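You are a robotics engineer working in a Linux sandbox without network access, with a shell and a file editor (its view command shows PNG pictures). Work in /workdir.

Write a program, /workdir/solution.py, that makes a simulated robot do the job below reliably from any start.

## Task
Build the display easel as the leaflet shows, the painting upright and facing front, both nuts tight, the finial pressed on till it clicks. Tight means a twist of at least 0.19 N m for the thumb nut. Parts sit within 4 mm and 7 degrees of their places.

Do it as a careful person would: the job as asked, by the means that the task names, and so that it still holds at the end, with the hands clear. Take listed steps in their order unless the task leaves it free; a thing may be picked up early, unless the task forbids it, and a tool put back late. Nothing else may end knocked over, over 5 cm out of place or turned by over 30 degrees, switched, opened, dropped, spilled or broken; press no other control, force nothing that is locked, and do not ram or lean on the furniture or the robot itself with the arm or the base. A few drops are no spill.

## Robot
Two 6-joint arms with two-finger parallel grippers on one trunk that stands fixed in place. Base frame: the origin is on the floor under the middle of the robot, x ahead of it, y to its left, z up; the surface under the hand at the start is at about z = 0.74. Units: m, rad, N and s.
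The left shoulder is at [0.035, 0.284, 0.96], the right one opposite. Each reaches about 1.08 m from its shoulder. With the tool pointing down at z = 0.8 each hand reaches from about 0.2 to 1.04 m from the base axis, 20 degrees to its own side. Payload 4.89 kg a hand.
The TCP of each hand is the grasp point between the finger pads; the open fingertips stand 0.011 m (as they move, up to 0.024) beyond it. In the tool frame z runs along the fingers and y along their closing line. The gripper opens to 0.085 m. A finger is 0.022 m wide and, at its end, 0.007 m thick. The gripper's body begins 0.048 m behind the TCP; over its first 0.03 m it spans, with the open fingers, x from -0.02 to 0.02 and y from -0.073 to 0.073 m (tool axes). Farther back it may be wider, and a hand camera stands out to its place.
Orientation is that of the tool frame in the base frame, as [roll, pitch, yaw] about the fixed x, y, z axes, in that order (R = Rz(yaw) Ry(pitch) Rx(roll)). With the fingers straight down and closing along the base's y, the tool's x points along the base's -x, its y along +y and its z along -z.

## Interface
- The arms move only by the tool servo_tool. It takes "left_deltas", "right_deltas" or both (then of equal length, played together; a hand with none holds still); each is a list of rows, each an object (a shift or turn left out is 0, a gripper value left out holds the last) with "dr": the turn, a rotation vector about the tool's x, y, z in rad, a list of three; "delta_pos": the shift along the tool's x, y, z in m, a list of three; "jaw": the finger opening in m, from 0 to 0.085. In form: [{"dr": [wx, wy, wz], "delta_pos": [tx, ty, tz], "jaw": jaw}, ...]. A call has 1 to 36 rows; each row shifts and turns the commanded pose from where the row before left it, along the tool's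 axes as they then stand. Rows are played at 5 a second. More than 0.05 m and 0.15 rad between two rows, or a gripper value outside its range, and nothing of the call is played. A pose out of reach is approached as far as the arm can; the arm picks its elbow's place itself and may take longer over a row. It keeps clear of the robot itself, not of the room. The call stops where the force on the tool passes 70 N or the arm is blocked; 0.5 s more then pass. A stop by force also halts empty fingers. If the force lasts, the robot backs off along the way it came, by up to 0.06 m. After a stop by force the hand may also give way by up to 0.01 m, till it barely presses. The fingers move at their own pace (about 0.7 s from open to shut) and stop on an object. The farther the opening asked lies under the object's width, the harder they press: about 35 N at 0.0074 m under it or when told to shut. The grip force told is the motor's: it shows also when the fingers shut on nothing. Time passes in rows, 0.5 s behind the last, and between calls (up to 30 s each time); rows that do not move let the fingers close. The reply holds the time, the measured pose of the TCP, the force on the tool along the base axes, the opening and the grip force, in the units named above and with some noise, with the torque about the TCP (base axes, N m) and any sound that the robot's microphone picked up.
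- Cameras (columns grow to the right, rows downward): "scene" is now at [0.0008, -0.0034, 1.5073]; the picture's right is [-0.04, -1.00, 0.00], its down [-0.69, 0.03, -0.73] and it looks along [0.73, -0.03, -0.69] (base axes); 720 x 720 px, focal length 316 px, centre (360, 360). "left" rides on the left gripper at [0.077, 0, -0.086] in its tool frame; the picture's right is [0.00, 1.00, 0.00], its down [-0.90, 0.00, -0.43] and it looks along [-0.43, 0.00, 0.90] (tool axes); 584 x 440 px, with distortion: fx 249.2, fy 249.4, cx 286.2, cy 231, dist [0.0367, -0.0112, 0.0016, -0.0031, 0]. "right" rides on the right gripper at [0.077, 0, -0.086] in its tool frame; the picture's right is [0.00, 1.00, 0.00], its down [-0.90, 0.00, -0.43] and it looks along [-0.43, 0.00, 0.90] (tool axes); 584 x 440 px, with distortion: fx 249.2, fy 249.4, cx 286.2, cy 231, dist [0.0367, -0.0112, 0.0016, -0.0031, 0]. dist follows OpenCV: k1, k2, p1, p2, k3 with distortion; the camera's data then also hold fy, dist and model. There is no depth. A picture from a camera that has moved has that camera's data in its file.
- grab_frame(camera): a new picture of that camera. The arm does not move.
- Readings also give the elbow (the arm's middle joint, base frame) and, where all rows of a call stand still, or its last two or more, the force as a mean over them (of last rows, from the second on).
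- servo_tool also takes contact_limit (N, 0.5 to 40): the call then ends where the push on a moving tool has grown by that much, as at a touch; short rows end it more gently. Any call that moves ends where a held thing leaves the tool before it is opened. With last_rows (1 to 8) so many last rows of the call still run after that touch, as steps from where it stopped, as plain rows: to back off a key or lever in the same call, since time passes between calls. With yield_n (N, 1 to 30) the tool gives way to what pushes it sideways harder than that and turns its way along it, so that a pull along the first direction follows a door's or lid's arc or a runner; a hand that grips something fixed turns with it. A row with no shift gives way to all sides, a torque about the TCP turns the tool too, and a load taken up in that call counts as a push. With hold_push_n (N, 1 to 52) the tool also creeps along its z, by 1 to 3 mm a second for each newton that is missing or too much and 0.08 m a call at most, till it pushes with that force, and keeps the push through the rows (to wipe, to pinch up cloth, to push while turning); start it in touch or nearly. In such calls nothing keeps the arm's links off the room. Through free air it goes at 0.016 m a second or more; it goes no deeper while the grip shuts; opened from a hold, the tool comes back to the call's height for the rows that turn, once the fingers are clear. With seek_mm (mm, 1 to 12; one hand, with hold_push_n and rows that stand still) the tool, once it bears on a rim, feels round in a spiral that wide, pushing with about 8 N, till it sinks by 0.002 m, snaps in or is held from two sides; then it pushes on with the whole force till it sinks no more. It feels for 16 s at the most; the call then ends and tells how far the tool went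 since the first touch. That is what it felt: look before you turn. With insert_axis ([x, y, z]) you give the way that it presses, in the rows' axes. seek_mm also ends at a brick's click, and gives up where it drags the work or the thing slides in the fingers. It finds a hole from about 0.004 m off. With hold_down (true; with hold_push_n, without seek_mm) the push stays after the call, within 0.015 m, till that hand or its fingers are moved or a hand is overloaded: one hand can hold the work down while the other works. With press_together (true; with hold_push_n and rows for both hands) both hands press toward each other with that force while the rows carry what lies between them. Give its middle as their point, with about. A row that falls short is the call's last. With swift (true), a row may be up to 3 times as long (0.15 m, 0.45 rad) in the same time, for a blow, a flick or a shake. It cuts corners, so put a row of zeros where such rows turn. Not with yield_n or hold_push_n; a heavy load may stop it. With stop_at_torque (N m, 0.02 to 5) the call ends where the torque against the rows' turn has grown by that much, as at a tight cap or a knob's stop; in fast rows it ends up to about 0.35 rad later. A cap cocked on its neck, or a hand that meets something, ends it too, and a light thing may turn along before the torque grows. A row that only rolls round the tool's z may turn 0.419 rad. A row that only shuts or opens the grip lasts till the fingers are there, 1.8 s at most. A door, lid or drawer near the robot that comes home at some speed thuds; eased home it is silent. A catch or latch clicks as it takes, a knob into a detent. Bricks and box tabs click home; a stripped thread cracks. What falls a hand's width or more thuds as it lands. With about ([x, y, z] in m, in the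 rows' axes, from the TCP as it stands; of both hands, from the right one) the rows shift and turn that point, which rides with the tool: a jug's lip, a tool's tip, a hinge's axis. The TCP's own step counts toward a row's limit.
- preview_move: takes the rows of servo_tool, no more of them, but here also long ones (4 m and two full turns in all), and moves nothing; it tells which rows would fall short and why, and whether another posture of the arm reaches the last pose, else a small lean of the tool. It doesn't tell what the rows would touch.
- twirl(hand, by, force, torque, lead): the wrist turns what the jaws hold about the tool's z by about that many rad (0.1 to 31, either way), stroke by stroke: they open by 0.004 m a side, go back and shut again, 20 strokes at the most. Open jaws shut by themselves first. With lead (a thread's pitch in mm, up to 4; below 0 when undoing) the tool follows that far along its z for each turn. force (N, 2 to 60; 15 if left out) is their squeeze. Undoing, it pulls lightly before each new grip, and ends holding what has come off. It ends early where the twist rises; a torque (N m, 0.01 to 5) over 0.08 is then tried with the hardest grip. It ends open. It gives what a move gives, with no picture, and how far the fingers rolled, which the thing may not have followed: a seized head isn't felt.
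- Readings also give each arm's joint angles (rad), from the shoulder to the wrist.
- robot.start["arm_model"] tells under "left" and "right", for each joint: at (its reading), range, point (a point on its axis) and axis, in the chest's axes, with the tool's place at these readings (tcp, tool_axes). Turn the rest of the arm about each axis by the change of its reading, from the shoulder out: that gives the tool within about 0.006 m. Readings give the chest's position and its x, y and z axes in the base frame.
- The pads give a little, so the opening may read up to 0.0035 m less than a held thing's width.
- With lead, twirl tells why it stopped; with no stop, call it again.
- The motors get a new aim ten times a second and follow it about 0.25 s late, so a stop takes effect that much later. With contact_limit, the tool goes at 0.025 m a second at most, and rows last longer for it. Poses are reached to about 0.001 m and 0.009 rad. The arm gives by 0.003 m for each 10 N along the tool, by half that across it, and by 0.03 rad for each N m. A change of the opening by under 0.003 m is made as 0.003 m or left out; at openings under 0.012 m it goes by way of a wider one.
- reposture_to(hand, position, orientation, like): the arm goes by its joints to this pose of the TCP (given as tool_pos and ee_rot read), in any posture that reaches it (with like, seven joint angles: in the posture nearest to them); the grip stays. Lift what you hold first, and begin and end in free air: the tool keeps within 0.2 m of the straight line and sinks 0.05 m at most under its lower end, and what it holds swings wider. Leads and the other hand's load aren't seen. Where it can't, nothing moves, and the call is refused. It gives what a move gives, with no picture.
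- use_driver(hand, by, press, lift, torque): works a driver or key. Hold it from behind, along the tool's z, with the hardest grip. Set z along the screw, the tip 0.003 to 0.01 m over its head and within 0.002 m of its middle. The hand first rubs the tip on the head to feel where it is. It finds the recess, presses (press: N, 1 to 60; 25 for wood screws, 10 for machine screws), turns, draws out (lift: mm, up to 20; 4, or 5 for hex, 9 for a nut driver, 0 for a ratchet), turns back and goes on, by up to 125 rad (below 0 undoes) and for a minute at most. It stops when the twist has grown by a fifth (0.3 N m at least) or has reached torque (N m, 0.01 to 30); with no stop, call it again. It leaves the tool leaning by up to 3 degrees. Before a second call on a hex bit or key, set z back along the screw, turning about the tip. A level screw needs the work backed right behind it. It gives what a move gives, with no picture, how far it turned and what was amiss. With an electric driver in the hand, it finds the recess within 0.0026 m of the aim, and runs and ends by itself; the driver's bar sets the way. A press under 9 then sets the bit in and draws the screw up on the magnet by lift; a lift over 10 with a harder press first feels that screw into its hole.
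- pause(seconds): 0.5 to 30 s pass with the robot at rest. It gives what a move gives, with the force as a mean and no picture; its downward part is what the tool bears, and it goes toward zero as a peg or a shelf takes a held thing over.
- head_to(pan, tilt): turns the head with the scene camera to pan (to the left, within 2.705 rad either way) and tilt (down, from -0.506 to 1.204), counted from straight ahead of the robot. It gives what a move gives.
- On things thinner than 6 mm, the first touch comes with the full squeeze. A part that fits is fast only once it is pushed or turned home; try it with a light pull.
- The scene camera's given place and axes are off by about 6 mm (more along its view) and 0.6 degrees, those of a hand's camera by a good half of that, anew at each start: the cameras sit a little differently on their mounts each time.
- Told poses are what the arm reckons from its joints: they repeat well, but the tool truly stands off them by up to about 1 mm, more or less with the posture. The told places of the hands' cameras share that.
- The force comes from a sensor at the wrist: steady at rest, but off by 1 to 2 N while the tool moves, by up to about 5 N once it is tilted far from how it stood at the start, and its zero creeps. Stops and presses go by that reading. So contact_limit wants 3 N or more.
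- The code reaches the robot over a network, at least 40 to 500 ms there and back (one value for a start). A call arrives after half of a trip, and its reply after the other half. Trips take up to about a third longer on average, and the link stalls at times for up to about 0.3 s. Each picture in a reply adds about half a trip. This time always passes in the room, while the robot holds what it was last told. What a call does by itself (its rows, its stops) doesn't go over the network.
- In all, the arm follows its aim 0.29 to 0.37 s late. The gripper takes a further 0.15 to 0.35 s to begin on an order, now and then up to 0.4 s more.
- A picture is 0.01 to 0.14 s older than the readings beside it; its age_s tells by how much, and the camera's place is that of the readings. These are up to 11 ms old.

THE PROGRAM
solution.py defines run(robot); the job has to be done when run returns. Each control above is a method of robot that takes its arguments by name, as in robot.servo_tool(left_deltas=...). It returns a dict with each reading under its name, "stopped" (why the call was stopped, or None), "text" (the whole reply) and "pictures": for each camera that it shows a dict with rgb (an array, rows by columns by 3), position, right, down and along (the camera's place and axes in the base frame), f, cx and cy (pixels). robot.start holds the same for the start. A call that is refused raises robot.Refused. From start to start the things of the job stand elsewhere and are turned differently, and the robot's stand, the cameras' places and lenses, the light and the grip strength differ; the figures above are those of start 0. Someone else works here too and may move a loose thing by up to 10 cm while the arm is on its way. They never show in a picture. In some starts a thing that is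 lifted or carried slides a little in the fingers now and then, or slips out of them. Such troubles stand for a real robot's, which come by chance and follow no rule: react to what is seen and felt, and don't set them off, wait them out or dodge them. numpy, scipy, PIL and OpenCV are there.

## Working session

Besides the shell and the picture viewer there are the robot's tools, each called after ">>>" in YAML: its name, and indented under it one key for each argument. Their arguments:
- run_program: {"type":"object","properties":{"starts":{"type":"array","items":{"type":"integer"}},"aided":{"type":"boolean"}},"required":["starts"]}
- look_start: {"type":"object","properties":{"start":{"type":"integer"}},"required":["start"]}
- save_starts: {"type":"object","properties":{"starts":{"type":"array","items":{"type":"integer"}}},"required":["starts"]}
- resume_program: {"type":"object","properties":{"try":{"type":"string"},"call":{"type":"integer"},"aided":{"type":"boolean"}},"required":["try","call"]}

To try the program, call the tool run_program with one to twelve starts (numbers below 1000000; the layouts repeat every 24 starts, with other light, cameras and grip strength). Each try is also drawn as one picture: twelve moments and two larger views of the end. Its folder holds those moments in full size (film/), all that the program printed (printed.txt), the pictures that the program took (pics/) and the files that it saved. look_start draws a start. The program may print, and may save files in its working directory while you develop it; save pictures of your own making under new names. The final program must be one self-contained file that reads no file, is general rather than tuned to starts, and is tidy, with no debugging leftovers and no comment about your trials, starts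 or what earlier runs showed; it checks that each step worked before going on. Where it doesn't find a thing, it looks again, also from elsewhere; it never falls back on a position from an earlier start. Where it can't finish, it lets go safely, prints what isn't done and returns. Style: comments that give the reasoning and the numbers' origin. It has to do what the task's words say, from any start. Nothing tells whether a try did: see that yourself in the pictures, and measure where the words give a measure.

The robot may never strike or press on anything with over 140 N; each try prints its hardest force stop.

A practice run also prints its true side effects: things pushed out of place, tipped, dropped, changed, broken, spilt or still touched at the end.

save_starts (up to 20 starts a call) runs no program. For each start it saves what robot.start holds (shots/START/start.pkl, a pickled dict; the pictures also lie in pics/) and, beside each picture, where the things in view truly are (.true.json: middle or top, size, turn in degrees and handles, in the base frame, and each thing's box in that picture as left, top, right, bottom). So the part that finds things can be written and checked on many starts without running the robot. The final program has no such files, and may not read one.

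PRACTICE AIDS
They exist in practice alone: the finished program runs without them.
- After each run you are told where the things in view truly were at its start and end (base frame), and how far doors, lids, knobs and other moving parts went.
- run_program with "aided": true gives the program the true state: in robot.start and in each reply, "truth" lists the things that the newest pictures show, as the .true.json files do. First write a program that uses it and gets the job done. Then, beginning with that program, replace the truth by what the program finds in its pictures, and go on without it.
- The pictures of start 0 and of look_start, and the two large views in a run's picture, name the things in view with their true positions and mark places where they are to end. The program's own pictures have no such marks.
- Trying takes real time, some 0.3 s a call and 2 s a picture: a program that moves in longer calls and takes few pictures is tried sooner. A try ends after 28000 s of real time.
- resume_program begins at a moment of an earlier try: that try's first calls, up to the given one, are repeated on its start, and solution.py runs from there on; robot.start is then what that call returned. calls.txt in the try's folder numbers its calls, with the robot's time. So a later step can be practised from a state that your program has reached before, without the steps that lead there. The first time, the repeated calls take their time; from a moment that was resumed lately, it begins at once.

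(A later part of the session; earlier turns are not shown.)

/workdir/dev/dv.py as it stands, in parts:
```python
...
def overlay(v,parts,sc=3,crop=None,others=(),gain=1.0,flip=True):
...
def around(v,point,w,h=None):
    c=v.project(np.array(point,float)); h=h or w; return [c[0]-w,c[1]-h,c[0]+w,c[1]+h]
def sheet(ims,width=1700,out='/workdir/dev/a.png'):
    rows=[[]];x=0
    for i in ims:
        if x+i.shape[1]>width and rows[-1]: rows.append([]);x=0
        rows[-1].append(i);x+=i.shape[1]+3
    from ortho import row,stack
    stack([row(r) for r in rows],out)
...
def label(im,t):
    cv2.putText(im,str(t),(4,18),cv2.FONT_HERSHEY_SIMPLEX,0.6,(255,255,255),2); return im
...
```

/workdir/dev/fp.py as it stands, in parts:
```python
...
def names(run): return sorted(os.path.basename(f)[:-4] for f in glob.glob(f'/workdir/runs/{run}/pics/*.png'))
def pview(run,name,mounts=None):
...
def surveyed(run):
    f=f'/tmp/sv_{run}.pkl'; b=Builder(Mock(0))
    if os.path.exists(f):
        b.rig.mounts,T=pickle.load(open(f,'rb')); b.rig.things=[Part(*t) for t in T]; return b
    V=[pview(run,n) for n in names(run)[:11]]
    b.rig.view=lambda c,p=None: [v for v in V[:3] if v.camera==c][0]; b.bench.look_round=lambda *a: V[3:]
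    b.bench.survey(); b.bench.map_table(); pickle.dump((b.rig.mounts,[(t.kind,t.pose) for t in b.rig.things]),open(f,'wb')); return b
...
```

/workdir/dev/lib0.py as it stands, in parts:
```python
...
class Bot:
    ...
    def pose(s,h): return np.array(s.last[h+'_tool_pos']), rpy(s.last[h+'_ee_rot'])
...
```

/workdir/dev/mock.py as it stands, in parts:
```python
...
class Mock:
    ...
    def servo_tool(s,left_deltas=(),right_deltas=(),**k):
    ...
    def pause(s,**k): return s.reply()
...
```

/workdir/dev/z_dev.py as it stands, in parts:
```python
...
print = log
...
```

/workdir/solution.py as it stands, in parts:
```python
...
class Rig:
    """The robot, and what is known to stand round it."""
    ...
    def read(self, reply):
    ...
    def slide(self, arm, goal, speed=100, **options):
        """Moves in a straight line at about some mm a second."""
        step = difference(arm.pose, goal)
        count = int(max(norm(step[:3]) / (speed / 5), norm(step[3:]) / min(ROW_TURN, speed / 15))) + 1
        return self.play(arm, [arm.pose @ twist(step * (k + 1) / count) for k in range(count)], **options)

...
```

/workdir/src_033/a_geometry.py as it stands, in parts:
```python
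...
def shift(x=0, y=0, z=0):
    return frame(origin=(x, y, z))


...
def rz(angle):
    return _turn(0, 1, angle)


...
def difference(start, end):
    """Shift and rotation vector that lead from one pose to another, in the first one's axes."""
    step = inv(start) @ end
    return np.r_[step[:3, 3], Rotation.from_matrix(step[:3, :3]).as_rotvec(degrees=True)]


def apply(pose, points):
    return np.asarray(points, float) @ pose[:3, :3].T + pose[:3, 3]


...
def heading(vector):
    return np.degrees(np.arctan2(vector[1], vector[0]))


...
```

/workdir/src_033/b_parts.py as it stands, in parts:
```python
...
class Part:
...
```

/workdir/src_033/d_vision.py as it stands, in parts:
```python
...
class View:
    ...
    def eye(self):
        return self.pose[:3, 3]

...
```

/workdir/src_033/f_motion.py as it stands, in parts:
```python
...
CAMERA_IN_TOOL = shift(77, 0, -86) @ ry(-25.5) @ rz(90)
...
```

View /workdir/runs/033_start134/film.png

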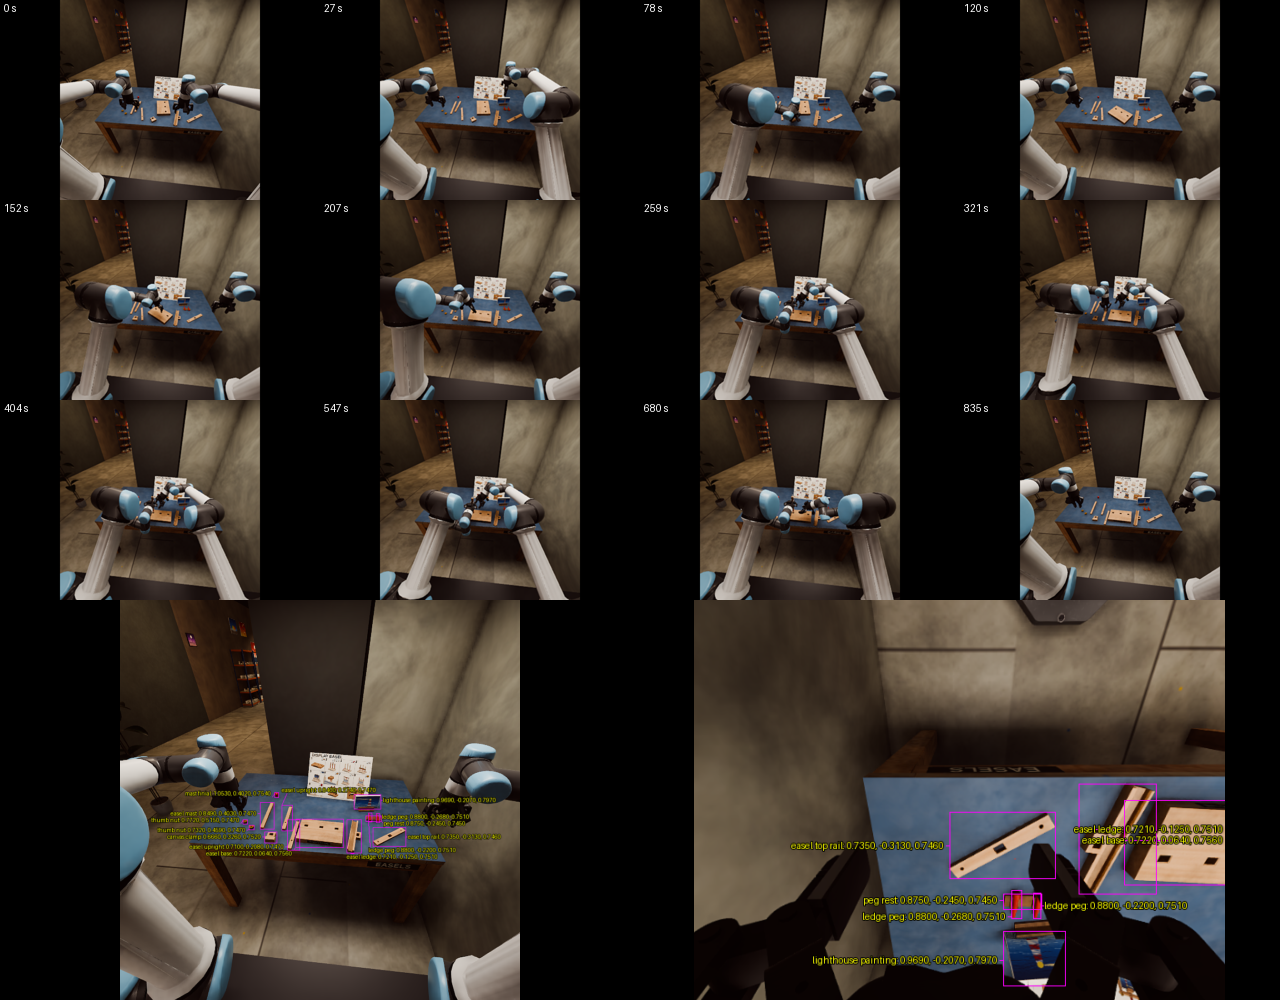

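```bash
cd /workdir/dev; export OMP_NUM_THREADS=1 OPENBLAS_NUM_THREADS=1; sed -n 1,200p dv.py; python - <<'E'
from fp import *
print(names('033_start134'))
E
```

```text
import sys,glob,pickle,time,os
sys.path.insert(0,'/workdir/dev')
if os.path.exists('/workdir/dev/a.png'): os.remove('/workdir/dev/a.png')
_src=''.join(open(_f).read() for _f in sorted(glob.glob('/workdir/src/[a-y]_*.py'))); open('/workdir/dev/all.py','w').write(_src)
exec(compile(_src,'/workdir/dev/all.py','exec'))
np.set_printoptions(precision=2, suppress=True, linewidth=200)
def rpose(r,h): return frame(Rotation.from_euler('xyz',r[h+'_ee_rot']).as_matrix(),np.array(r[h+'_tool_pos'])*1000)
def oldview(run,name,mounts=None):
    f=glob.glob(f'/workdir/runs/{run}/snap_{name}_*.pkl')[0]; cam=f[:-4].split('_')[-1]
    d=pickle.load(open(f,'rb')); r=d['reply']; B=Boxes()
    if 'left_tool_pos' in r:
        for h in('left','right'): B=B+(finger_boxes(r[h+'_grip_width']*1000)+HAND_BODY).moved(rpose(r,h))
    v=View(cam,d,np.eye(4) if mounts is None else mounts[cam],B); v.reply=r; v.raw=d['rgb']; v.name=name
    return v
KIND={'easel base':'base','easel upright':'upright','easel mast':'mast','ledge peg':'peg','easel ledge':'ledge','lighthouse painting':'painting','canvas clamp':'clamp','easel top rail':'rail','thumb nut':'nut','mast finial':'finial'}
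def truepart(t):
    k=KIND.get(t['name']) or ('holder' if t['size'][:2]==[0.1,0.06] else 'rest' if t['size'][:2]==[0.09,0.032] else None)
    if k is None: return None
    R=rz(t['yaw'])
    if k in('upright','mast') and t['tilt']>45: R=R@rx(-90)
    M=shift(*np.array(t['centre'])*1000)@R@shift(*-SHAPES[k].middle)
    if k=='rest': M[2,3]=740
    return Part(k,M)
def trueparts(s):
    from layouts import things
    return [p for p in map(truepart,things(s%24)) if p]
def overlay(v,parts,sc=3,crop=None,others=(),gain=1.0,flip=True):
    im=v.raw if hasattr(v,'raw') else v.rgb
    im=cv2.resize(np.clip(np.asarray(im,float)[:,:,::-1]*gain,0,255).astype(np.uint8),None,fx=sc,fy=sc,interpolation=cv2.INTER_CUBIC)
    allp=[]
    for p in parts:
        P,W=v.edges_of(p,list(parts)+list(others))
        if len(P)==0: continue
        for a in v.project(P):
            cv2.circle(im,tuple(np.rint(((a+0.5)*sc-0.5)*8).astype(int).tolist()),8,(0,255,0),-1,cv2.LINE_AA,3); allp.append(a)
    if crop is not None:
        if np.isscalar(crop): a=np.array(allp); crop=[*(a.min(0)-crop),*(a.max(0)+crop)] if len(a) else [0,0,999,999]
        x0,y0,x1,y1=[max(0,int(c*sc)) for c in crop]; im=im[y0:y1,x0:x1]
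    if flip and v.camera!='scene': im=im[::-1,::-1]
    return np.ascontiguousarray(im)
def around(v,point,w,h=None):
    c=v.project(np.array(point,float)); h=h or w; return [c[0]-w,c[1]-h,c[0]+w,c[1]+h]
def sheet(ims,width=1700,out='/workdir/dev/a.png'):
    rows=[[]];x=0
    for i in ims:
        if x+i.shape[1]>width and rows[-1]: rows.append([]);x=0
        rows[-1].append(i);x+=i.shape[1]+3
    from ortho import row,stack
    stack([row(r) for r in rows],out)
def err(a,b):
    d=difference(a.pose@shift(*a.shape.middle),b.pose@shift(*b.shape.middle)); return np.r_[b.middle-a.middle,a.pose[:3,:3]@d[3:]]
def why(rig,arm,pose,opening,things):
    j=solve_joints(arm.side,pose)
    if joint_margin(j)<0: return f'reach {j}'
    out=[]
    for nm,B in (('fing',finger_boxes(opening).moved(pose)),('body',HAND_BODY.moved(pose)),('link',link_boxes(arm.side,j))):
        g=[(B.gap(t.boxes),t.kind) for t in things]+[(B.gap(TABLE_BOX),'table')]
        out.append('%s %.0f %s'%(nm,*min(g)))
    return f'm{joint_margin(j):.0f} '+', '.join(out)
def top(things,arms=(),out='/workdir/dev/a.png'):
    im=np.full((800,1500,3),255,np.uint8)
    def dr(B,c):
        for C in B.corners(): cv2.polylines(im,[cv2.convexHull(np.rint(np.c_[750-C[:,1],1250-C[:,0]]).astype(np.int32))],True,c,1)
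    for t in things: dr(t.boxes,(0,0,0))
    for B in arms: dr(B,(0,0,255))
    cv2.imwrite(out,im)
def loadv(run,name):
    if isinstance(name,int): name=os.path.basename(glob.glob(f'/workdir/runs/{run}/v{name:03d}?.pkl')[0])[:-4]
    d=pickle.load(open(f'/workdir/runs/{run}/{name}.pkl','rb')); p=d['picture']; p['rgb']=cv2.imdecode(p['rgb'],1)
    v=View(d['camera'],p,d['mount'],Boxes(*d['boxes'])); v.raw=p['rgb']; v.things=[Part(*t) for t in d['things']]; v.arms=d['arms']; v.name=name
    return v
def loadm(run,n):
    d=pickle.load(open(f'/workdir/runs/{run}/m{n:03d}.pkl','rb')); T=[Part(*t) for t in d['things']]; V=[]
    for name,pose in d['views']:
        v=loadv(run,name); v.pose=pose; V.append(v)
    return V,T,(T[d['held']] if d['held'] is not None else None)
def label(im,t):
    cv2.putText(im,str(t),(4,18),cv2.FONT_HERSHEY_SIMPLEX,0.6,(255,255,255),2); return im
def showm(run,ns,sc=1.0,w=None,gain=1.0,width=1760,pt=None):
    ims=[]
    for n in ns:
        V,T,H=loadm(run,n)
        for v in V: ims.append(label(overlay(v,T,sc,None if w is None else around(v,H.pose[:3,3] if pt is None else pt,w),gain=gain),f'{n} {v.name}'))
    sheet(ims,width)
def showv(run,ns,sc=1.0,w=None,gain=1.0,width=1760,pt=None,ov=False):
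    ims=[]
    for n in ns:
        v=loadv(run,n); ims.append(label(overlay(v,v.things if ov else [],sc,None if w is None else around(v,pt,w),gain=gain),v.name))
    sheet(ims,width)
def loads(run,name):
    from mock import Mock
    d=pickle.load(open(f'/workdir/runs/{run}/s_{name}.pkl','rb')); b=Builder(Mock(0))
    T = b.rig.things = [Part(*t) for t in d['things']]
    b.bench.loose = [T[i] for i in d['loose']]; b.built = {k: T[i] for k, i in d['built'].items()}
    b.base = None if d['base'] is None else T[d['base']]; b.site = d['site']; b.bench.free = d['free']; b.rig.mounts = d['mounts']
    for a in b.rig.arms: a.pose=a.home
    return b
def report(b):
    for st in STEPS:
        if st.name in b.built: print(st.name,difference(b.base.pose@st.seat,b.built[st.name].pose))
def loadstate(run,name,view=None):
    """checkpoint, with things and arms as in a later view"""
    b=loads(run,name)
    if view is not None:
        v=loadv(run,view); T=b.rig.things
        for t in v.things:
            c=min([u for u in T if u.kind==t.kind and not getattr(u,'_s',0)],key=lambda u:norm(u.middle-t.middle)); c.pose=t.pose; c._s=1
        for a,(P,o,h) in zip(b.rig.arms,v.arms): a.pose=P; a.opening=o; b.rig.robot.P[a.side]=P
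    return b
def explain(b,p,n=6):
    from collections import Counter
    gs=list(grasps_at(b.rig.arms,p.kind,p.pose)); ar=b.rig.obstacles([p]); ok=[g for g in gs if has_room(g,p.kind,g.picking(p.pose),ar)]
    print(p.kind,p.middle,'heading',heading(p.pose[:,0]).round(),'reach',len(gs),'room',len(ok))
    T=[t for t in b.rig.things if t is not p]
    for g in sorted(gs,key=lambda g:-min(g.arm.clearance(t,g.hold.opening,ar) for t in g.picking(p.pose)))[:n]:
        print('  ',g.arm.side,[h is g.hold for h in HOLDS[p.kind]].index(True),g.tool(p.pose)[:3,2],[why(b.rig,g.arm,t,g.hold.opening,T) for t in g.picking(p.pose)[:2]])
    return ok
['000_left', '000_right', '000_scene', '002_left', '005_left', '008_left', '010_left', '014_right', '017_right', '020_right', '022_right', '027_left', '029_left', '032_left', '045_left', '047_left', '050_left', '060_left', '063_left', '065_left', '068_scene', '071_left', '073_left', '078_left', '080_left', '083_left', '092_left', '094_right', '099_left', '101_left', '104_left', '109_left', '112_right', '114_right', '116_left', '117_right', '122_left', '123_right', '128_left', '130_right', '132_right', '137_left', '138_right', '144_left', '145_right', '150_left', '151_right', '156_left', '157_right', '161_left', '164_right', '166_right', '171_left', '172_right', '177_left', '178_right', '184_left', '185_right', '190_left', '191_right', '204_left', '206_left', '209_left', '213_left', '216_right', '218_right', '221_left', '222_right', '227_left', '228_right', '233_left', '234_right', '238_left', '241_right', '243_right', '246_left', '247_right', '252_left', '253_right', '257_left', '259_right', '262_right', '267_left', '268_right', '273_left', '274_right', '285_left', '287_left', '293_left', '295_left', '297_left', '299_scene', '301_left',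 '303_left', '308_left', '310_left', '313_left', '317_left', '319_right', '321_right', '323_left', '324_right', '330_left', '331_right', '335_left', '336_right', '340_left', '342_right', '344_right', '349_left', '350_right', '355_left', '356_right', '361_left', '362_right', '367_left', '369_right', '371_right', '373_left', '374_right', '379_left', '380_right', '391_left', '393_left', '396_left', '400_left', '402_right', '405_right', '410_left', '411_right', '416_left', '417_right', '421_left', '423_right', '425_right', '430_left', '431_right', '436_left', '437_right', '441_left', '444_right', '446_right', '448_left', '449_right', '454_left', '455_right', '460_left', '461_right', '472_left', '474_left', '477_left', '481_left', '483_right', '485_right', '490_left', '491_right', '493_left', '494_right', '499_left', '501_right', '503_right', '508_left', '509_right', '514_left', '515_right', '520_left', '521_right', '526_left', '527_right', '531_left', '533_right', '535_right', '540_left', '541_right', '547_left', '548_right', '553_left', '554_right', '559_left', '560_right']
```

```bash
cd /workdir/dev; export OMP_NUM_THREADS=1 OPENBLAS_NUM_THREADS=1; python - <<'E'
from fp import *
run='033_start134'
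b=surveyed(run)
for t in b.rig.things: print(t.kind,t.middle,heading(t.pose[:,0]).round(1))
for c,m in b.rig.mounts.items(): print(c,difference(np.eye(4),m))
B=Part('base',shift(722,64,740)@rz(-93))
ims=[]
for n in ['092_left','094_right','109_left','112_right','114_right','116_left','117_right','122_left','123_right']:
    v=pview(run,n,b.rig.mounts); ims.append(label(overlay(v,[B],1.0),n))
sheet(ims,1770)
E
```

```text
base [863.72  41.9  756.  ] -173.0
ledge [ 719.75 -124.58  751.  ] 170.4
rail [ 734.32 -313.    746.  ] -55.9
upright [755.29 277.19 747.  ] -74.5
upright [876.58 354.46 747.  ] -94.1
mast [846.94 403.29 747.  ] -88.0
leaflet [1138.7   -23.97  871.85] -95.0
clamp [667.06 135.18 752.  ] -51.8
painting [ 968.1  -207.75  796.76] -82.8
peg [ 878.61 -267.99  750.52] -90.1
peg [ 878.61 -220.06  750.65] -89.8
finial [1049.71  402.39  754.  ] 0.0
nut [729.43 459.94 747.  ] -0.0
nut [769.65 515.3  747.  ] 0.0
holder [ 968.   -207.15  751.75] -82.6
rest [ 873.98 -245.    745.5 ] -89.8
left [ 3.46  0.61 -3.07 -0.05  0.19 -0.29]
right [ 3.01  3.1   1.    0.2  -0.    0.09]
scene [ 0.62  2.89  8.21 -0.18  0.06 -0.43]
```

View /workdir/dev/a.png

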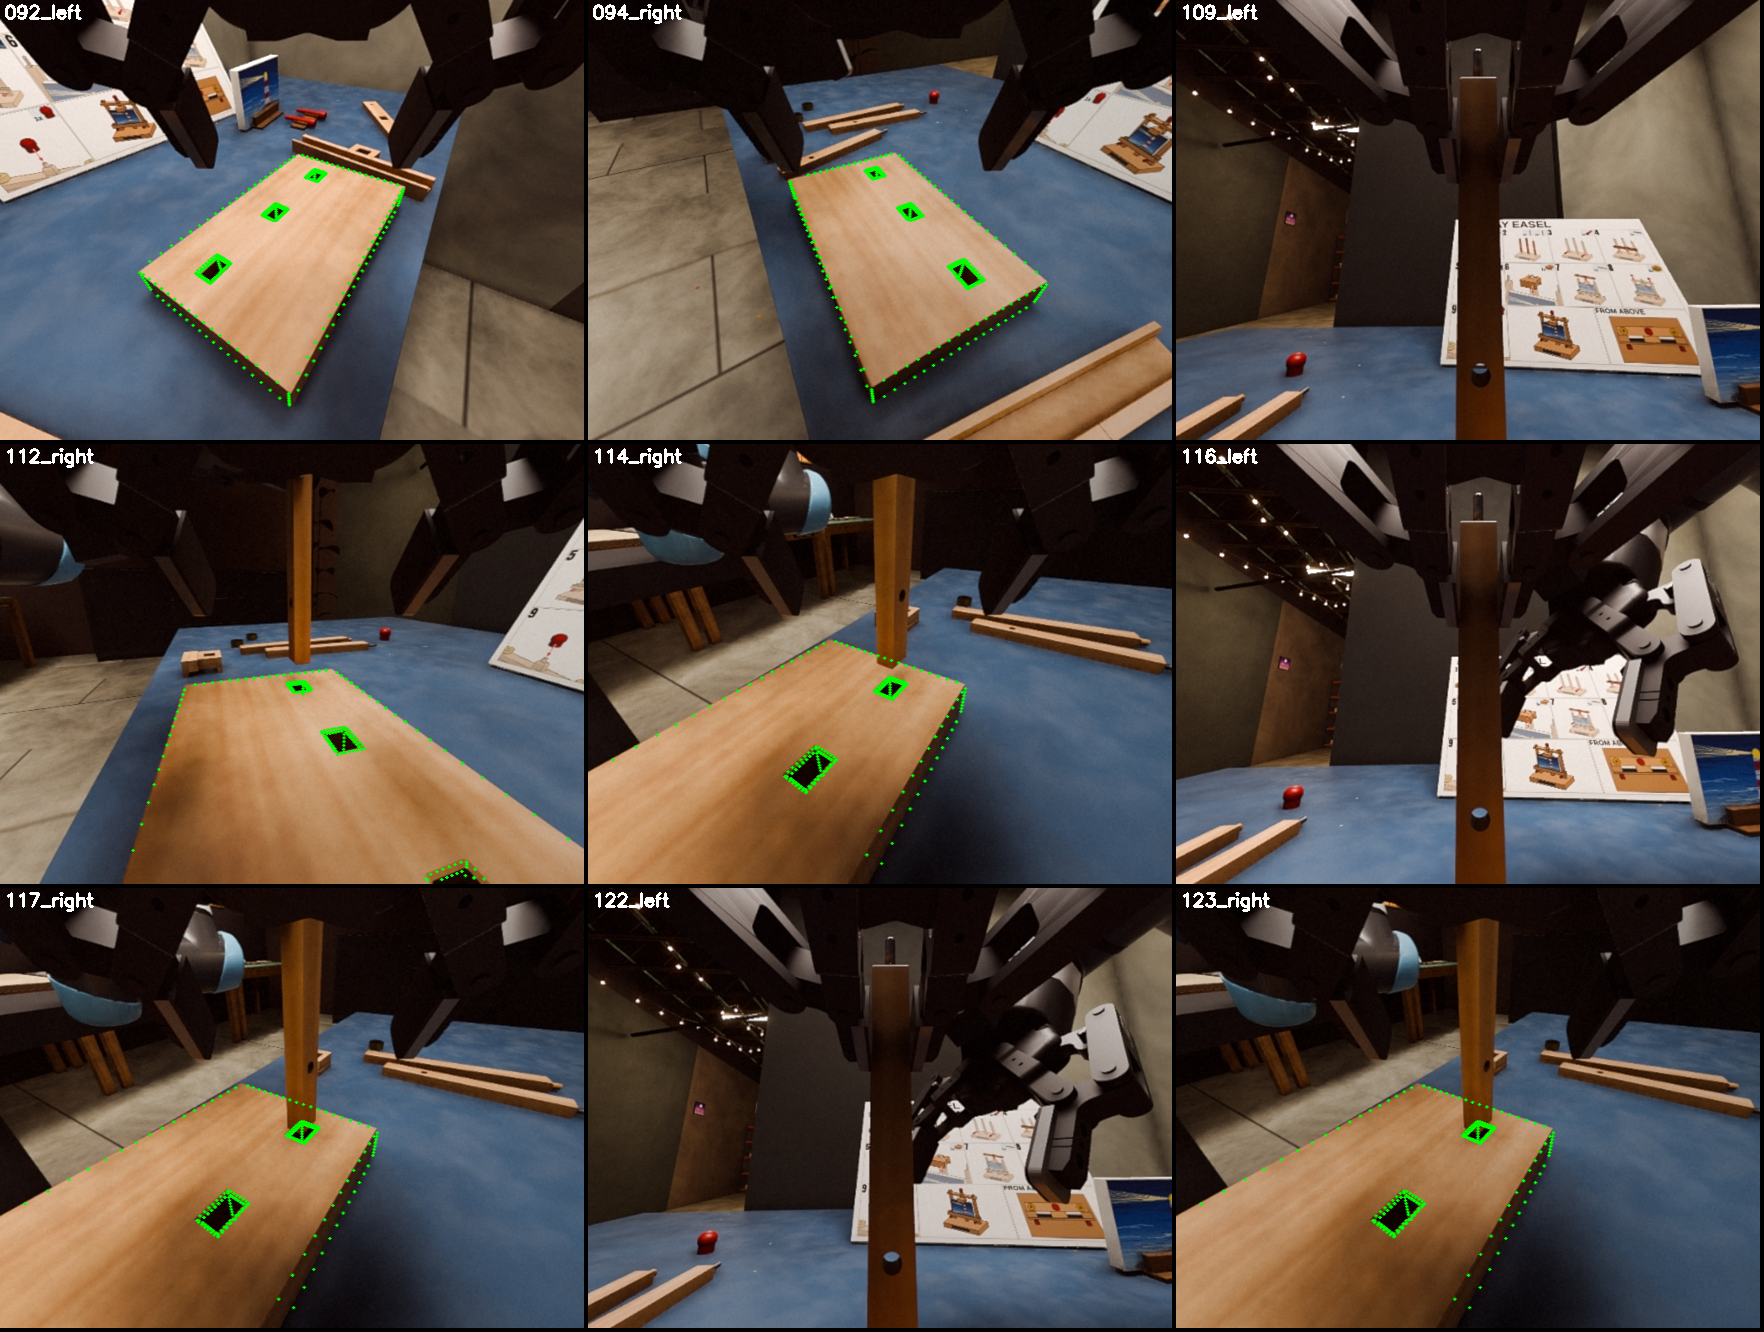

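```bash
cd /workdir/dev; export OMP_NUM_THREADS=1 OPENBLAS_NUM_THREADS=1; python - <<'E'
from fp import *
run='033_start134'
b=surveyed(run)
B=Part('base',shift(722,64,740)@rz(-93))
ims=[]
pt=apply(B.pose,(-85,25,45))
N=names(run)
for n in ['112_right','114_right','117_right','123_right','130_right','132_right','138_right','145_right','151_right','157_right','164_right','166_right','172_right','191_right']:
    v=pview(run,n,b.rig.mounts); ims.append(label(overlay(v,[],4,around(v,pt,42,55),gain=1.3),n))
sheet(ims,1770)
for n in N[30:66]:
    v=pview(run,n)
    if v.camera=='left':
        T=v.pose@inv(CAMERA_IN_TOOL); print(n,T[:3,3],T[:3,2],T[:3,1])
E
sed -n 83,175p ../runs/033_start134/calls.txt | awk '{printf "%s:%s %s | ", $1,$2,substr($4,1,1)}'
```

```text
104_left [796.65 288.55 768.76] [-0.2  -0.05 -0.98] [-0.26  0.96  0.  ]
109_left [729.53 149.63 947.2 ] [ 0.98 -0.04 -0.21] [ 0.04  1.   -0.  ]
116_left [727.98 147.81 928.49] [ 0.98 -0.05 -0.21] [0.05 1.   0.01]
122_left [727.94 146.91 929.31] [ 0.98 -0.04 -0.2 ] [0.05 1.   0.01]
128_left [729.02 147.66 945.99] [ 0.98 -0.05 -0.21] [ 0.05  1.   -0.  ]
137_left [727.84 147.3  928.17] [ 0.98 -0.05 -0.21] [0.05 1.   0.  ]
144_left [729.02 147.42 929.1 ] [ 0.98 -0.05 -0.2 ] [0.06 1.   0.01]
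150_left [728.75 147.3  929.02] [ 0.98 -0.05 -0.2 ] [ 0.06  1.   -0.  ]
156_left [727.76 146.36 928.86] [ 0.98 -0.05 -0.2 ] [0.05 1.   0.  ]
161_left [728.4  147.46 946.3 ] [ 0.98 -0.04 -0.2 ] [0.05 1.   0.01]
171_left [729.16 148.3  928.34] [ 0.98 -0.05 -0.2 ] [0.05 1.   0.  ]
177_left [728.56 146.32 928.36] [ 0.98 -0.05 -0.2 ] [0.05 1.   0.  ]
184_left [728.23 147.44 928.17] [ 0.98 -0.05 -0.2 ] [0.05 1.   0.  ]
190_left [729.11 147.29 929.97] [ 0.98 -0.05 -0.21] [0.05 1.   0.  ]
204_left [790.43 225.53 824.52] [-0.21 -0.   -0.98] [-0.  1. -0.]
206_left [783.76 225.82 790.69] [-0.21 -0.   -0.98] [-0.  1. -0.]
209_left [780.79 225.82 769.27] [-0.21 -0.   -0.98] [-0.  1. -0.]
213_left [728.94 147.79 947.28] [ 0.98 -0.05 -0.21] [0.05 1.   0.  ]
83:230.9 s | 84:232.2 s | 85:240.3 s | 86:240.4 g | 87:245.0 s | 88:245.1 g | 89:248.1 s | 90:248.1 g | 91:249.5 s | 92:249.5 g | 93:249.6 g | 94:250.7 s | 95:251.6 s | 96:252.5 s | 97:253.4 s | 98:253.4 g | 99:253.5 g | 100:255.6 s | 101:257.4 s | 102:258.8 s | 103:258.8 g | 104:261.9 s | 105:261.9 g | 106:264.9 s | 107:265.0 g | 108:266.3 s | 109:267.2 s | 110:268.1 s | 111:269.0 s | 112:269.1 g | 113:269.2 g | 114:270.2 s | 115:271.1 s | 116:272.0 s | 117:272.9 s | 118:273.0 g | 119:273.1 g | 120:274.1 s | 121:275.0 s | 122:275.9 s | 123:276.8 s | 124:276.9 g | 125:276.9 g | 126:278.0 s | 127:278.9 s | 128:279.8 s | 129:280.7 s | 130:280.8 g | 131:280.9 g | 132:282.9 s | 133:284.6 s | 134:286.0 s | 135:286.1 g | 136:289.1 s | 137:289.2 g | 138:292.2 s | 139:292.3 g | 140:293.7 s | 141:294.6 s | 142:295.5 s | 143:296.8 s | 144:296.9 g | 145:296.9 g | 146:298.0 s | 147:298.9 s | 148:299.8 s | 149:300.7 s | 150:300.8 g | 151:300.9 g | 152:302.0 s | 153:302.9 s | 154:303.8 s | 155:304.7 s | 156:304.7 g | 157:304.8 g | 158:305.9 s | 159:306.8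 s | 160:307.7 s | 161:308.6 s | 162:308.6 g | 163:308.7 g | 164:310.8 s | 165:312.5 s | 166:321.0 s | 167:322.5 s | 168:325.1 s | 169:326.4 s | 170:327.6 s | 171:331.2 s | 172:337.0 s | 173:341.2 s | 174:341.2 g | 175:342.4 s | 
```

View /workdir/dev/a.png

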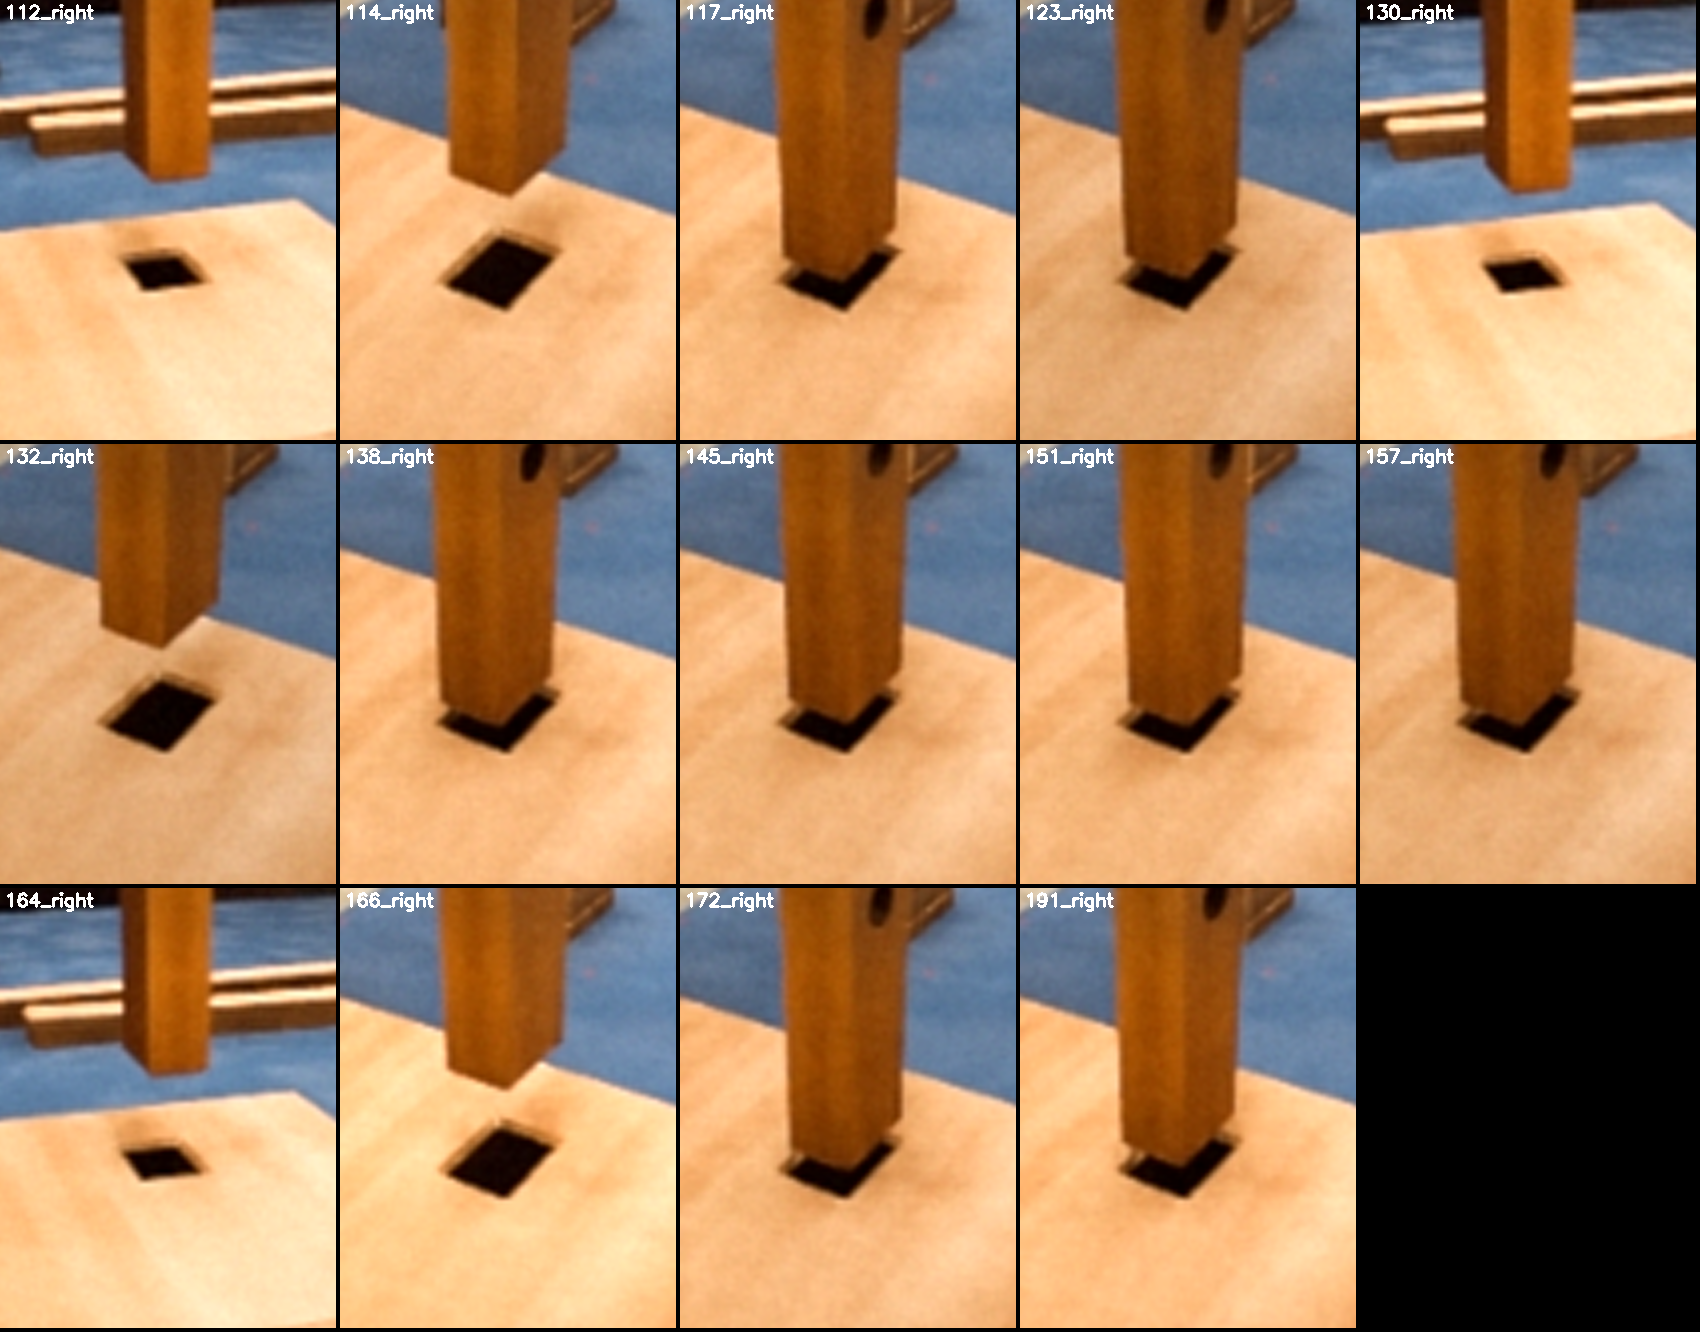

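```bash
cd /workdir; cat dev/z_dev.py; cp solution.py /tmp/solution_033.py
cat src/[a-y]_*.py > solution.py; cat >> solution.py <<'E'


def run(robot):
    rig = Rig(robot); arm = rig.left
    np.set_printoptions(precision=2, suppress=True, linewidth=200)
    def show(t):
        r = rig.read(robot.pause(seconds=0.6)); print(t, arm.pose[:3,3], 'F', np.array(r['left_mean force']), 'T', arm.torque, round(arm.opening,1))
    show('start'); top = arm.pose.copy()
    orig = robot.servo_tool
    step = difference(arm.pose, shift(z=-31) @ top); n = 13
    r = rig.read(robot.servo_tool(left_deltas=[{'delta_pos': (step[:3]/1000/n).tolist()}]*n, contact_limit=6))
    print(r['text']); show('stopped'); robot.grab_frame(camera='right')
    rig.slide(arm, top, 20); show('back')
    for z in (3, 5, 6, 7, 8, 9, 10, 12, 14, 16, 18, 21, 24, 27):
        rig.slide(arm, shift(z=-z) @ top, 10, contact_limit=15); show(z)
        if abs(arm.force[2]) > 25: break
    robot.grab_frame(camera='right')
E
```

```text
# ======================= DEV HOOKS =======================
import json, pickle, os, sys, time, functools
np.set_printoptions(precision=1, suppress=True, linewidth=200)
CFG = {}
exec(CFG_TEXT, CFG)
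class Stop(BaseException): pass
class Counting:
    def __init__(s, robot, n): s.r, s.n, s.last, s.t, s.truth, s.start, s.Refused, s.reply = robot, n, n, robot.start['time_s'], robot.start.get('truth'), robot.start, robot.Refused, robot.start
    def __getattr__(s, name):
        f = getattr(s.r, name)
        def call(**k):
            s.n += 1; r = f(**k)
            if 'left_tool_pos' in r and name == 'servo_tool' and 'deltas' in str(list(k)) and [x for v in k.values() if isinstance(v, list) for x in v if abs(x.get('dr', [0, 0, 0])[2] - 0.0175) < 1e-4 and len(v) == 3]: log(' twist', r['left_ft_torque'], r['right_ft_torque'])
            if 'left_tool_pos' in r: s.last = s.n; s.t = r['time_s']; s.reply = r
            if r.get('truth'): s.truth = r['truth']
            snd = [l for l in r['text'].split('\n') if 'sound' in l.lower() or 'heard' in l.lower()]
            if snd: log('SOUND', snd)
            if name not in ('servo_tool', 'grab_frame', 'pause'): log(name, {a: b for a, b in r.items() if not a.startswith(('left_', 'right_', 'chest', 'head', 'text', 'truth', 'pictures', 'time')) and 'joints allow' not in a})
            elif r.get('stopped') and 'as was asked' not in r['stopped']: log('STOP', r['stopped'][:110])
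            return r
        return call
R = None
_print = print; LOG = open('log.txt', 'w')
def log(*a):
    import traceback
    if a[0].startswith('Trouble') and not isinstance(sys.exc_info()[1], Trouble): a = (*a, traceback.format_exc())
    _print(f'[{R.n}]', *a, flush=True, file=LOG)
    if CFG.get('ECHO') or a[0].startswith(('FINAL', 'Trouble', 'Not done', 'end')): _print(f'[{R.n}]', *a, flush=True)
print = log
KIND={'easel base':'base','easel upright':'upright','easel mast':'mast','ledge peg':'peg','easel ledge':'ledge','lighthouse painting':'painting','canvas clamp':'clamp','easel top rail':'rail','thumb nut':'nut','mast finial':'finial'}
def terr(p):
    c = [t for t in R.truth or [] if KIND.get(t['name']) == p.kind]
    if not c: return ''
    t = min(c, key=lambda t: norm(np.array(t['centre']) * 1000 - p.middle))
    return f"e{np.round(p.middle - np.array(t['centre']) * 1000).astype(int).tolist()}".replace(' ', '')
_view = Rig.view
def view(self, camera, picture=None):
    picture = picture or self.robot.grab_frame(camera=camera)['pictures'][camera]
    v = _view(self, camera, picture); v.n = R.n; v.raw = np.asarray(picture['rgb'])
    pickle.dump(dict(camera=camera, picture={k: (cv2.imencode('.png', v.raw)[1] if k == 'rgb' else x) for k, x in picture.items()}, mount=self.mounts[camera], boxes=(v.robot_boxes.poses, v.robot_boxes.halves),
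        things=[(t.kind, t.pose) for t in self.things], arms=[(a.pose, a.opening, a.part and self.things.index(a.part)) for a in self.arms]), open(f'v{R.n:03d}{camera[0]}.pkl', 'wb'))
    return v
Rig.view = view
_measure = Builder.measure
def measure(self, views, arm=None, *a, **k):
    before = arm and arm.in_hand; b0 = self.base.pose
    fit = _measure(self, views, arm, *a, **k)
    pickle.dump(dict(views=[(f'v{v.n:03d}{v.camera[0]}', v.pose) for v in views], things=[(t.kind, t.pose) for t in self.rig.things], held=arm and self.rig.things.index(arm.part)), open(f'm{R.n:03d}.pkl', 'wb'))
    if CFG.get('VERBOSE', 1):
        p = arm.part if arm else list(self.built.values())[-1] if self.built else self.base
        log(' meas', p.kind, f'{fit.agreement(p):.2f}', terr(p), 'hand', difference(before, arm.in_hand) if arm else '', 'base', difference(b0, self.base.pose)[[0, 1, 5]], f'{fit.agreement(self.base):.2f}')
    return fit
Builder.measure = measure
_push = Builder.push
def push(self, arm, goal, *a, **k):
    f0 = arm.force; r = _push(self, arm, goal, *a, **k)
    if CFG.get('VERBOSE', 1): log(' push', f'short {r:.1f}', 'dF', arm.force - f0)
    return r
Builder.push = push
_pick = Bench.take_hold
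def pick(self, part, grasp):
    T = grasp.tool(part.pose); p0 = part.middle
    log('pick', part.kind, grasp.arm.side, [h is grasp.hold for h in HOLDS[part.kind]].index(True), p0.round(), 'z', T[:3, 2], f'lean {grasp.lean}' if grasp.lean else '', f't={R.t:.0f}')
    _pick(self, part, grasp)
    if CFG.get('VERBOSE', 1): log(' held', f'{grasp.arm.opening:.1f}', R.reply[grasp.arm.side + '_grip_force'], 'N')
Bench.take_hold = pick
_still = Bench.still_there
def still_there(self, part, view, reach):
    t = Part(part.kind, part.pose); a = Fit([view], [t], [lying(t, reach)], [x for x in self.rig.things if x is not part]).agreement(t); d = t.middle - part.middle
    r = _still(self, part, view, reach)
    if not r or CFG.get('VERBOSE', 1) > 1 or a < 0.5 or view.filled(t) < 0.95 and part.kind != 'painting': log(' look', r, f'{a:.2f} fill {view.filled(t):.2f}', d)
    return r
Bench.still_there = still_there
_steady = Rig.steady_force
def steady_force(self, arm):
    r = _steady(self, arm); log(' steady', r); return r
Rig.steady_force = steady_force
_check = Builder.check
def check(self, step, views):
    try: return _check(self, step, views)
    finally:
        if step.name in self.built:
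            p = self.built[step.name]; log(' check', step.name, difference(self.base.pose @ step.seat, p.pose), 'fill', np.round([v.filled(p) for v in views], 2).tolist())
Builder.check = check
def final(b):
    R.grab_frame(camera='scene')
    T = [t for t in R.truth or [] if t['name'] in KIND]
    json.dump(R.truth, open('truth_end.json', 'w'))
    B = [t for t in T if t['name'] == 'easel base']
    if not B: return
    P = shift(*np.array(B[0]['centre'][:2]) * 1000, TABLE) @ rz(B[0]['yaw']); out = []
    for st in STEPS:
        m = apply(st.seat, SHAPES[st.kind].middle); c = [(apply(inv(P), np.array(t['centre']) * 1000) - m, t) for t in T if KIND[t['name']] == st.kind]
        if c and st.name in b.built:
            d, t = min(c, key=lambda c: norm(c[0]))
            out.append(f"{st.name}{d.round().astype(int).tolist()}t{t['tilt']:.0f}".replace(' ', '') + ('' if st.kind in ROUND_KINDS else f"y{(t['yaw'] - B[0]['yaw'] + 90) % 180 - 90:.0f}"))
    log('FINAL', ' '.join(out))
def save(b, name):
    T = b.rig.things
    pickle.dump(dict(call=R.last, things=[(t.kind, t.pose) for t in T], loose=[T.index(p) for p in b.bench.loose], built={k: T.index(p) for k, p in b.built.items()}, base=b.base and T.index(b.base),
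        site=b.site, free=b.bench.free, mounts=b.rig.mounts, extra={k: v for k, v in vars(b).items() if k not in ('rig', 'bench', 'base', 'site', 'built')}), open(f's_{name}.pkl', 'wb'))
    log('== done', name, 'call', R.last, f't={R.t:.0f}')
def load(b, d):
    T = b.rig.things = [Part(*t) for t in d['things']]
    b.bench.loose = [T[i] for i in d['loose']]; b.built = {k: T[i] for k, i in d['built'].items()}
    b.base = None if d['base'] is None else T[d['base']]; b.site = d['site']; b.bench.free = d['free']; b.rig.mounts = d['mounts']; vars(b).update(d.get('extra', {}))
_attempt = Builder.attempt
SKIP = [None]; BB = []
def attempt(self, action, *a):
    name = (a[0].name if a else action.__name__).replace(' ', '')
    if SKIP[0]:
        if SKIP[0] == name: SKIP[0] = None
        return
    _attempt(self, action, *a)
    if name == 'survey' and R.start.get('truth'):
        log('survey', [(p.kind, terr(p)) for p in self.bench.loose if terr(p) and max(map(abs, eval(terr(p)[1:]))) > 2])
    save(self, name)
    if name == CFG.get('STOP'): log({st.name: difference(self.base.pose @ st.seat, self.built[st.name].pose).round(1).tolist() for st in STEPS if st.name in self.built})
    if name == CFG.get('STOP'): raise Stop
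Builder.attempt = attempt
_init = Builder.__init__
def init(self, robot):
    _init(self, robot); BB.append(self)
    if CFG.get('RESUME'):
        load(self, pickle.load(open('/workdir/runs/%s/s_%s.pkl' % CFG['RESUME'], 'rb'))); SKIP[0] = CFG['RESUME'][1]
Builder.__init__ = init
ATTEMPTS = CFG.get('ATTEMPTS', ATTEMPTS)
if CFG.get('PATCH'): exec(CFG['PATCH'])
DROP = [None]
_play = Rig.play
def play(self, arm, poses, opening=None, **o):
    if DROP[0] is not None and arm.part and len(poses) > 8 and not o:
        k = min(DROP[0], len(poses) - 5); DROP[0] = None; part = arm.part; poses = poses[:k + 4][:36]
        steps = [difference(a, b) for a, b in zip([arm.pose, *poses], poses)]
        rows = [{'delta_pos': (st[:3] / 1000).tolist(), 'dr': np.radians(st[3:]).tolist()} for st in steps]
        rows[max(0, k - 1)]['jaw'] = min(85, arm.opening + 9) / 1000
        at = poses[k + 1] @ arm.in_hand
        self.read(self.robot.servo_tool(**{f'{arm.side}_deltas': rows})); arm.part = None
        log('FORCED DROP', part.kind, 'row', k, 'at', apply(at, part.shape.middle).round())
        raise Astray(part)
    return _play(self, arm, poses, opening, **o)
Rig.play = play
if CFG.get('EXTRA'): exec(open('/workdir/dev/' + CFG['EXTRA']).read())
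_run = run
def run(robot):
    global R
    R = Counting(robot, pickle.load(open('/workdir/runs/%s/s_%s.pkl' % CFG['RESUME'], 'rb'))['call'] if CFG.get('RESUME') else 0)
    t = time.process_time()
    try: _run(R)
    except Stop: pass
    if R.start.get('truth'): final(BB[0])
    log(f'end t={R.t:.0f} cpu={time.process_time() - t:.0f}')
```

>>> resume_program:
  try: "033_start134"
  call: 99

```text
start 134: the program ran to its end; ended at 291 s after 35 calls; force stops 0; side effects: hf upright is still touched; picture: runs/034_start134/film.png
truly, at the start (base frame, m): easel base middle [0.865, 0.042, 0.756], turned -173.0 degrees; easel upright middle [0.758, 0.277, 0.747], turned -75.0 degrees; easel upright middle [0.879, 0.354, 0.747], turned -94.0 degrees; easel mast middle [0.849, 0.403, 0.747], turned -88.0 degrees; ledge peg middle [0.88, -0.22, 0.751], turned -90.0 degrees; ledge peg middle [0.88, -0.268, 0.751], turned -90.0 degrees; easel ledge middle [0.721, -0.125, 0.751], turned 170.0 degrees; lighthouse painting middle [0.969, -0.207, 0.797], turned -83.0 degrees; canvas clamp middle [0.669, 0.135, 0.752], turned -52.0 degrees; easel top rail middle [0.735, -0.313, 0.746], turned 124.0 degrees; thumb nut middle [0.772, 0.515, 0.747], turned 56.0 degrees; thumb nut middle [0.732, 0.459, 0.747], turned -114.0 degrees; mast finial middle [1.053, 0.402, 0.754], turned -115.0 degrees; peg rest middle [0.875, -0.245, 0.745], turned -90.0 degrees
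truly, at the end (base frame, m): easel base middle [0.721, 0.064, 0.756], turned -93.0 degrees; easel upright middle [0.75, 0.147, 0.861], turned -92.0 degrees; easel upright middle [0.879, 0.354, 0.747], turned -94.0 degrees; easel mast middle [0.849, 0.403, 0.747], turned -88.0 degrees; ledge peg middle [0.88, -0.22, 0.751], turned -90.0 degrees; ledge peg middle [0.88, -0.268, 0.751], turned -90.0 degrees; easel ledge middle [0.721, -0.125, 0.751], turned 170.0 degrees; lighthouse painting middle [0.969, -0.207, 0.797], turned -83.0 degrees; canvas clamp middle [0.666, 0.326, 0.752], turned -90.0 degrees; thumb nut middle [0.772, 0.515, 0.747], turned 56.0 degrees; thumb nut middle [0.732, 0.459, 0.747], turned -114.0 degrees; mast finial middle [1.053, 0.402, 0.754], turned -115.0 degrees; peg rest middle [0.875, -0.245, 0.745], turned -90.0 degrees; canvas holder middle [0.969, -0.207, 0.752], turned -83.0 degrees; display easel leaflet middle [1.147, -0.026, 0.873], turned -95.0 degrees
start [728.3 147.  928.7] F [ 1.22 -3.33  0.94] T [0.31 0.22 0.41] 20.1
time_s: 256.6
left_tool_pos: [0.7282, 0.1469, 0.9203]
left_ee_rot: [3.11, 1.368, 3.063]
left_wrist_force: [1.8, -3.2, 0.7]
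left_ft_torque: [0.3, 0.19, 0.38]
left_grip_width: 0.0201
left_grip_force: 43.8
left_joint angles: [0.278, 0.864, 0.0, 1.904, 4.131, 1.798, 0.04]
left_elbow: [0.3689, 0.325, 1.2362]
right_tool_pos: [0.7754, 0.1031, 0.8675]
right_ee_rot: [3.14, 0.6, -1.051]
right_wrist_force: [2.4, 0.6, -1.8]
right_ft_torque: [0.03, 0.33, 0.15]
right_grip_width: 0.0853
right_grip_force: 0.1
right_joint angles: [0.325, 1.133, 0.0, 0.588, 1.587, 0.983, -1.808]
right_elbow: [0.423, -0.291, 1.14]
left joints allow a turn about the tool's z of: [2.967, -2.967]
chest position: [0.0002, -0.0, 0.9599]
chest axes: [[1.0, 0.0, -0.0001], [0.0, 1.0, 0.0], [0.0001, 0.0, 1.0]]
head pan, tilt: [0.086, 0.641]
stopped in row 7 (left hand): the force on the tool changed by as much as was asked; the commanded pose now lies on the row's line, as far along as the tool got
stopped [728.1 146.9 920.3] F [ 1.83 -3.03  0.71] T [0.3  0.19 0.35] 20.1
back [728.6 147.2 928.3] F [ 1.65 -2.88  0.05] T [0.3  0.08 0.36] 20.1
3 [728.9 147.2 926.1] F [ 1.35 -2.42  0.8 ] T [0.29 0.18 0.27] 20.1
5 [727.8 147.1 923.9] F [ 1.91 -2.25  0.89] T [0.28 0.25 0.26] 20.1
6 [728.8 147.2 922.8] F [ 2.09 -2.88  1.15] T [0.29 0.24 0.35] 20.1
7 [727.8 146.2 921.6] F [ 1.79 -2.92  0.95] T [0.29 0.21 0.36] 20.1
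8 [728.8 147.5 920.7] F [ 0.83 -2.66  0.97] T [0.31 0.21 0.33] 20.1
9 [727.9 147.4 919.6] F [ 1.53 -3.15  0.89] T [0.31 0.22 0.35] 20.1
10 [727.9 146.8 918.5] F [ 1.02 -2.04  1.19] T [0.53 0.17 0.45] 20.1
12 [728.5 147.  916.3] F [ 0.51 -2.18  1.15] T [0.44 0.21 0.41] 20.1
14 [728.1 147.6 915.1] F [ 0.04 -1.79  0.68] T [0.51 0.47 0.47] 20.1
16 [728.8 146.5 913.3] F [-0.04 -1.63  1.76] T [0.52 0.28 0.45] 20.1
18 [728.5 146.7 910.2] F [ 1.49 -1.42  1.87] T [0.48 0.29 0.36] 20.1
21 [728.4 147.  907.5] F [ 1.33 -1.31  2.03] T [0.51 0.29 0.37] 20.1
24 [727.7 147.  904.9] F [ 1.81 -3.04  1.74] T [0.35 0.24 0.43] 20.1
27 [728.2 146.7 902. ] F [ 1.34 -3.96  1.79] T [0.17 0.27 0.34] 20.1
```

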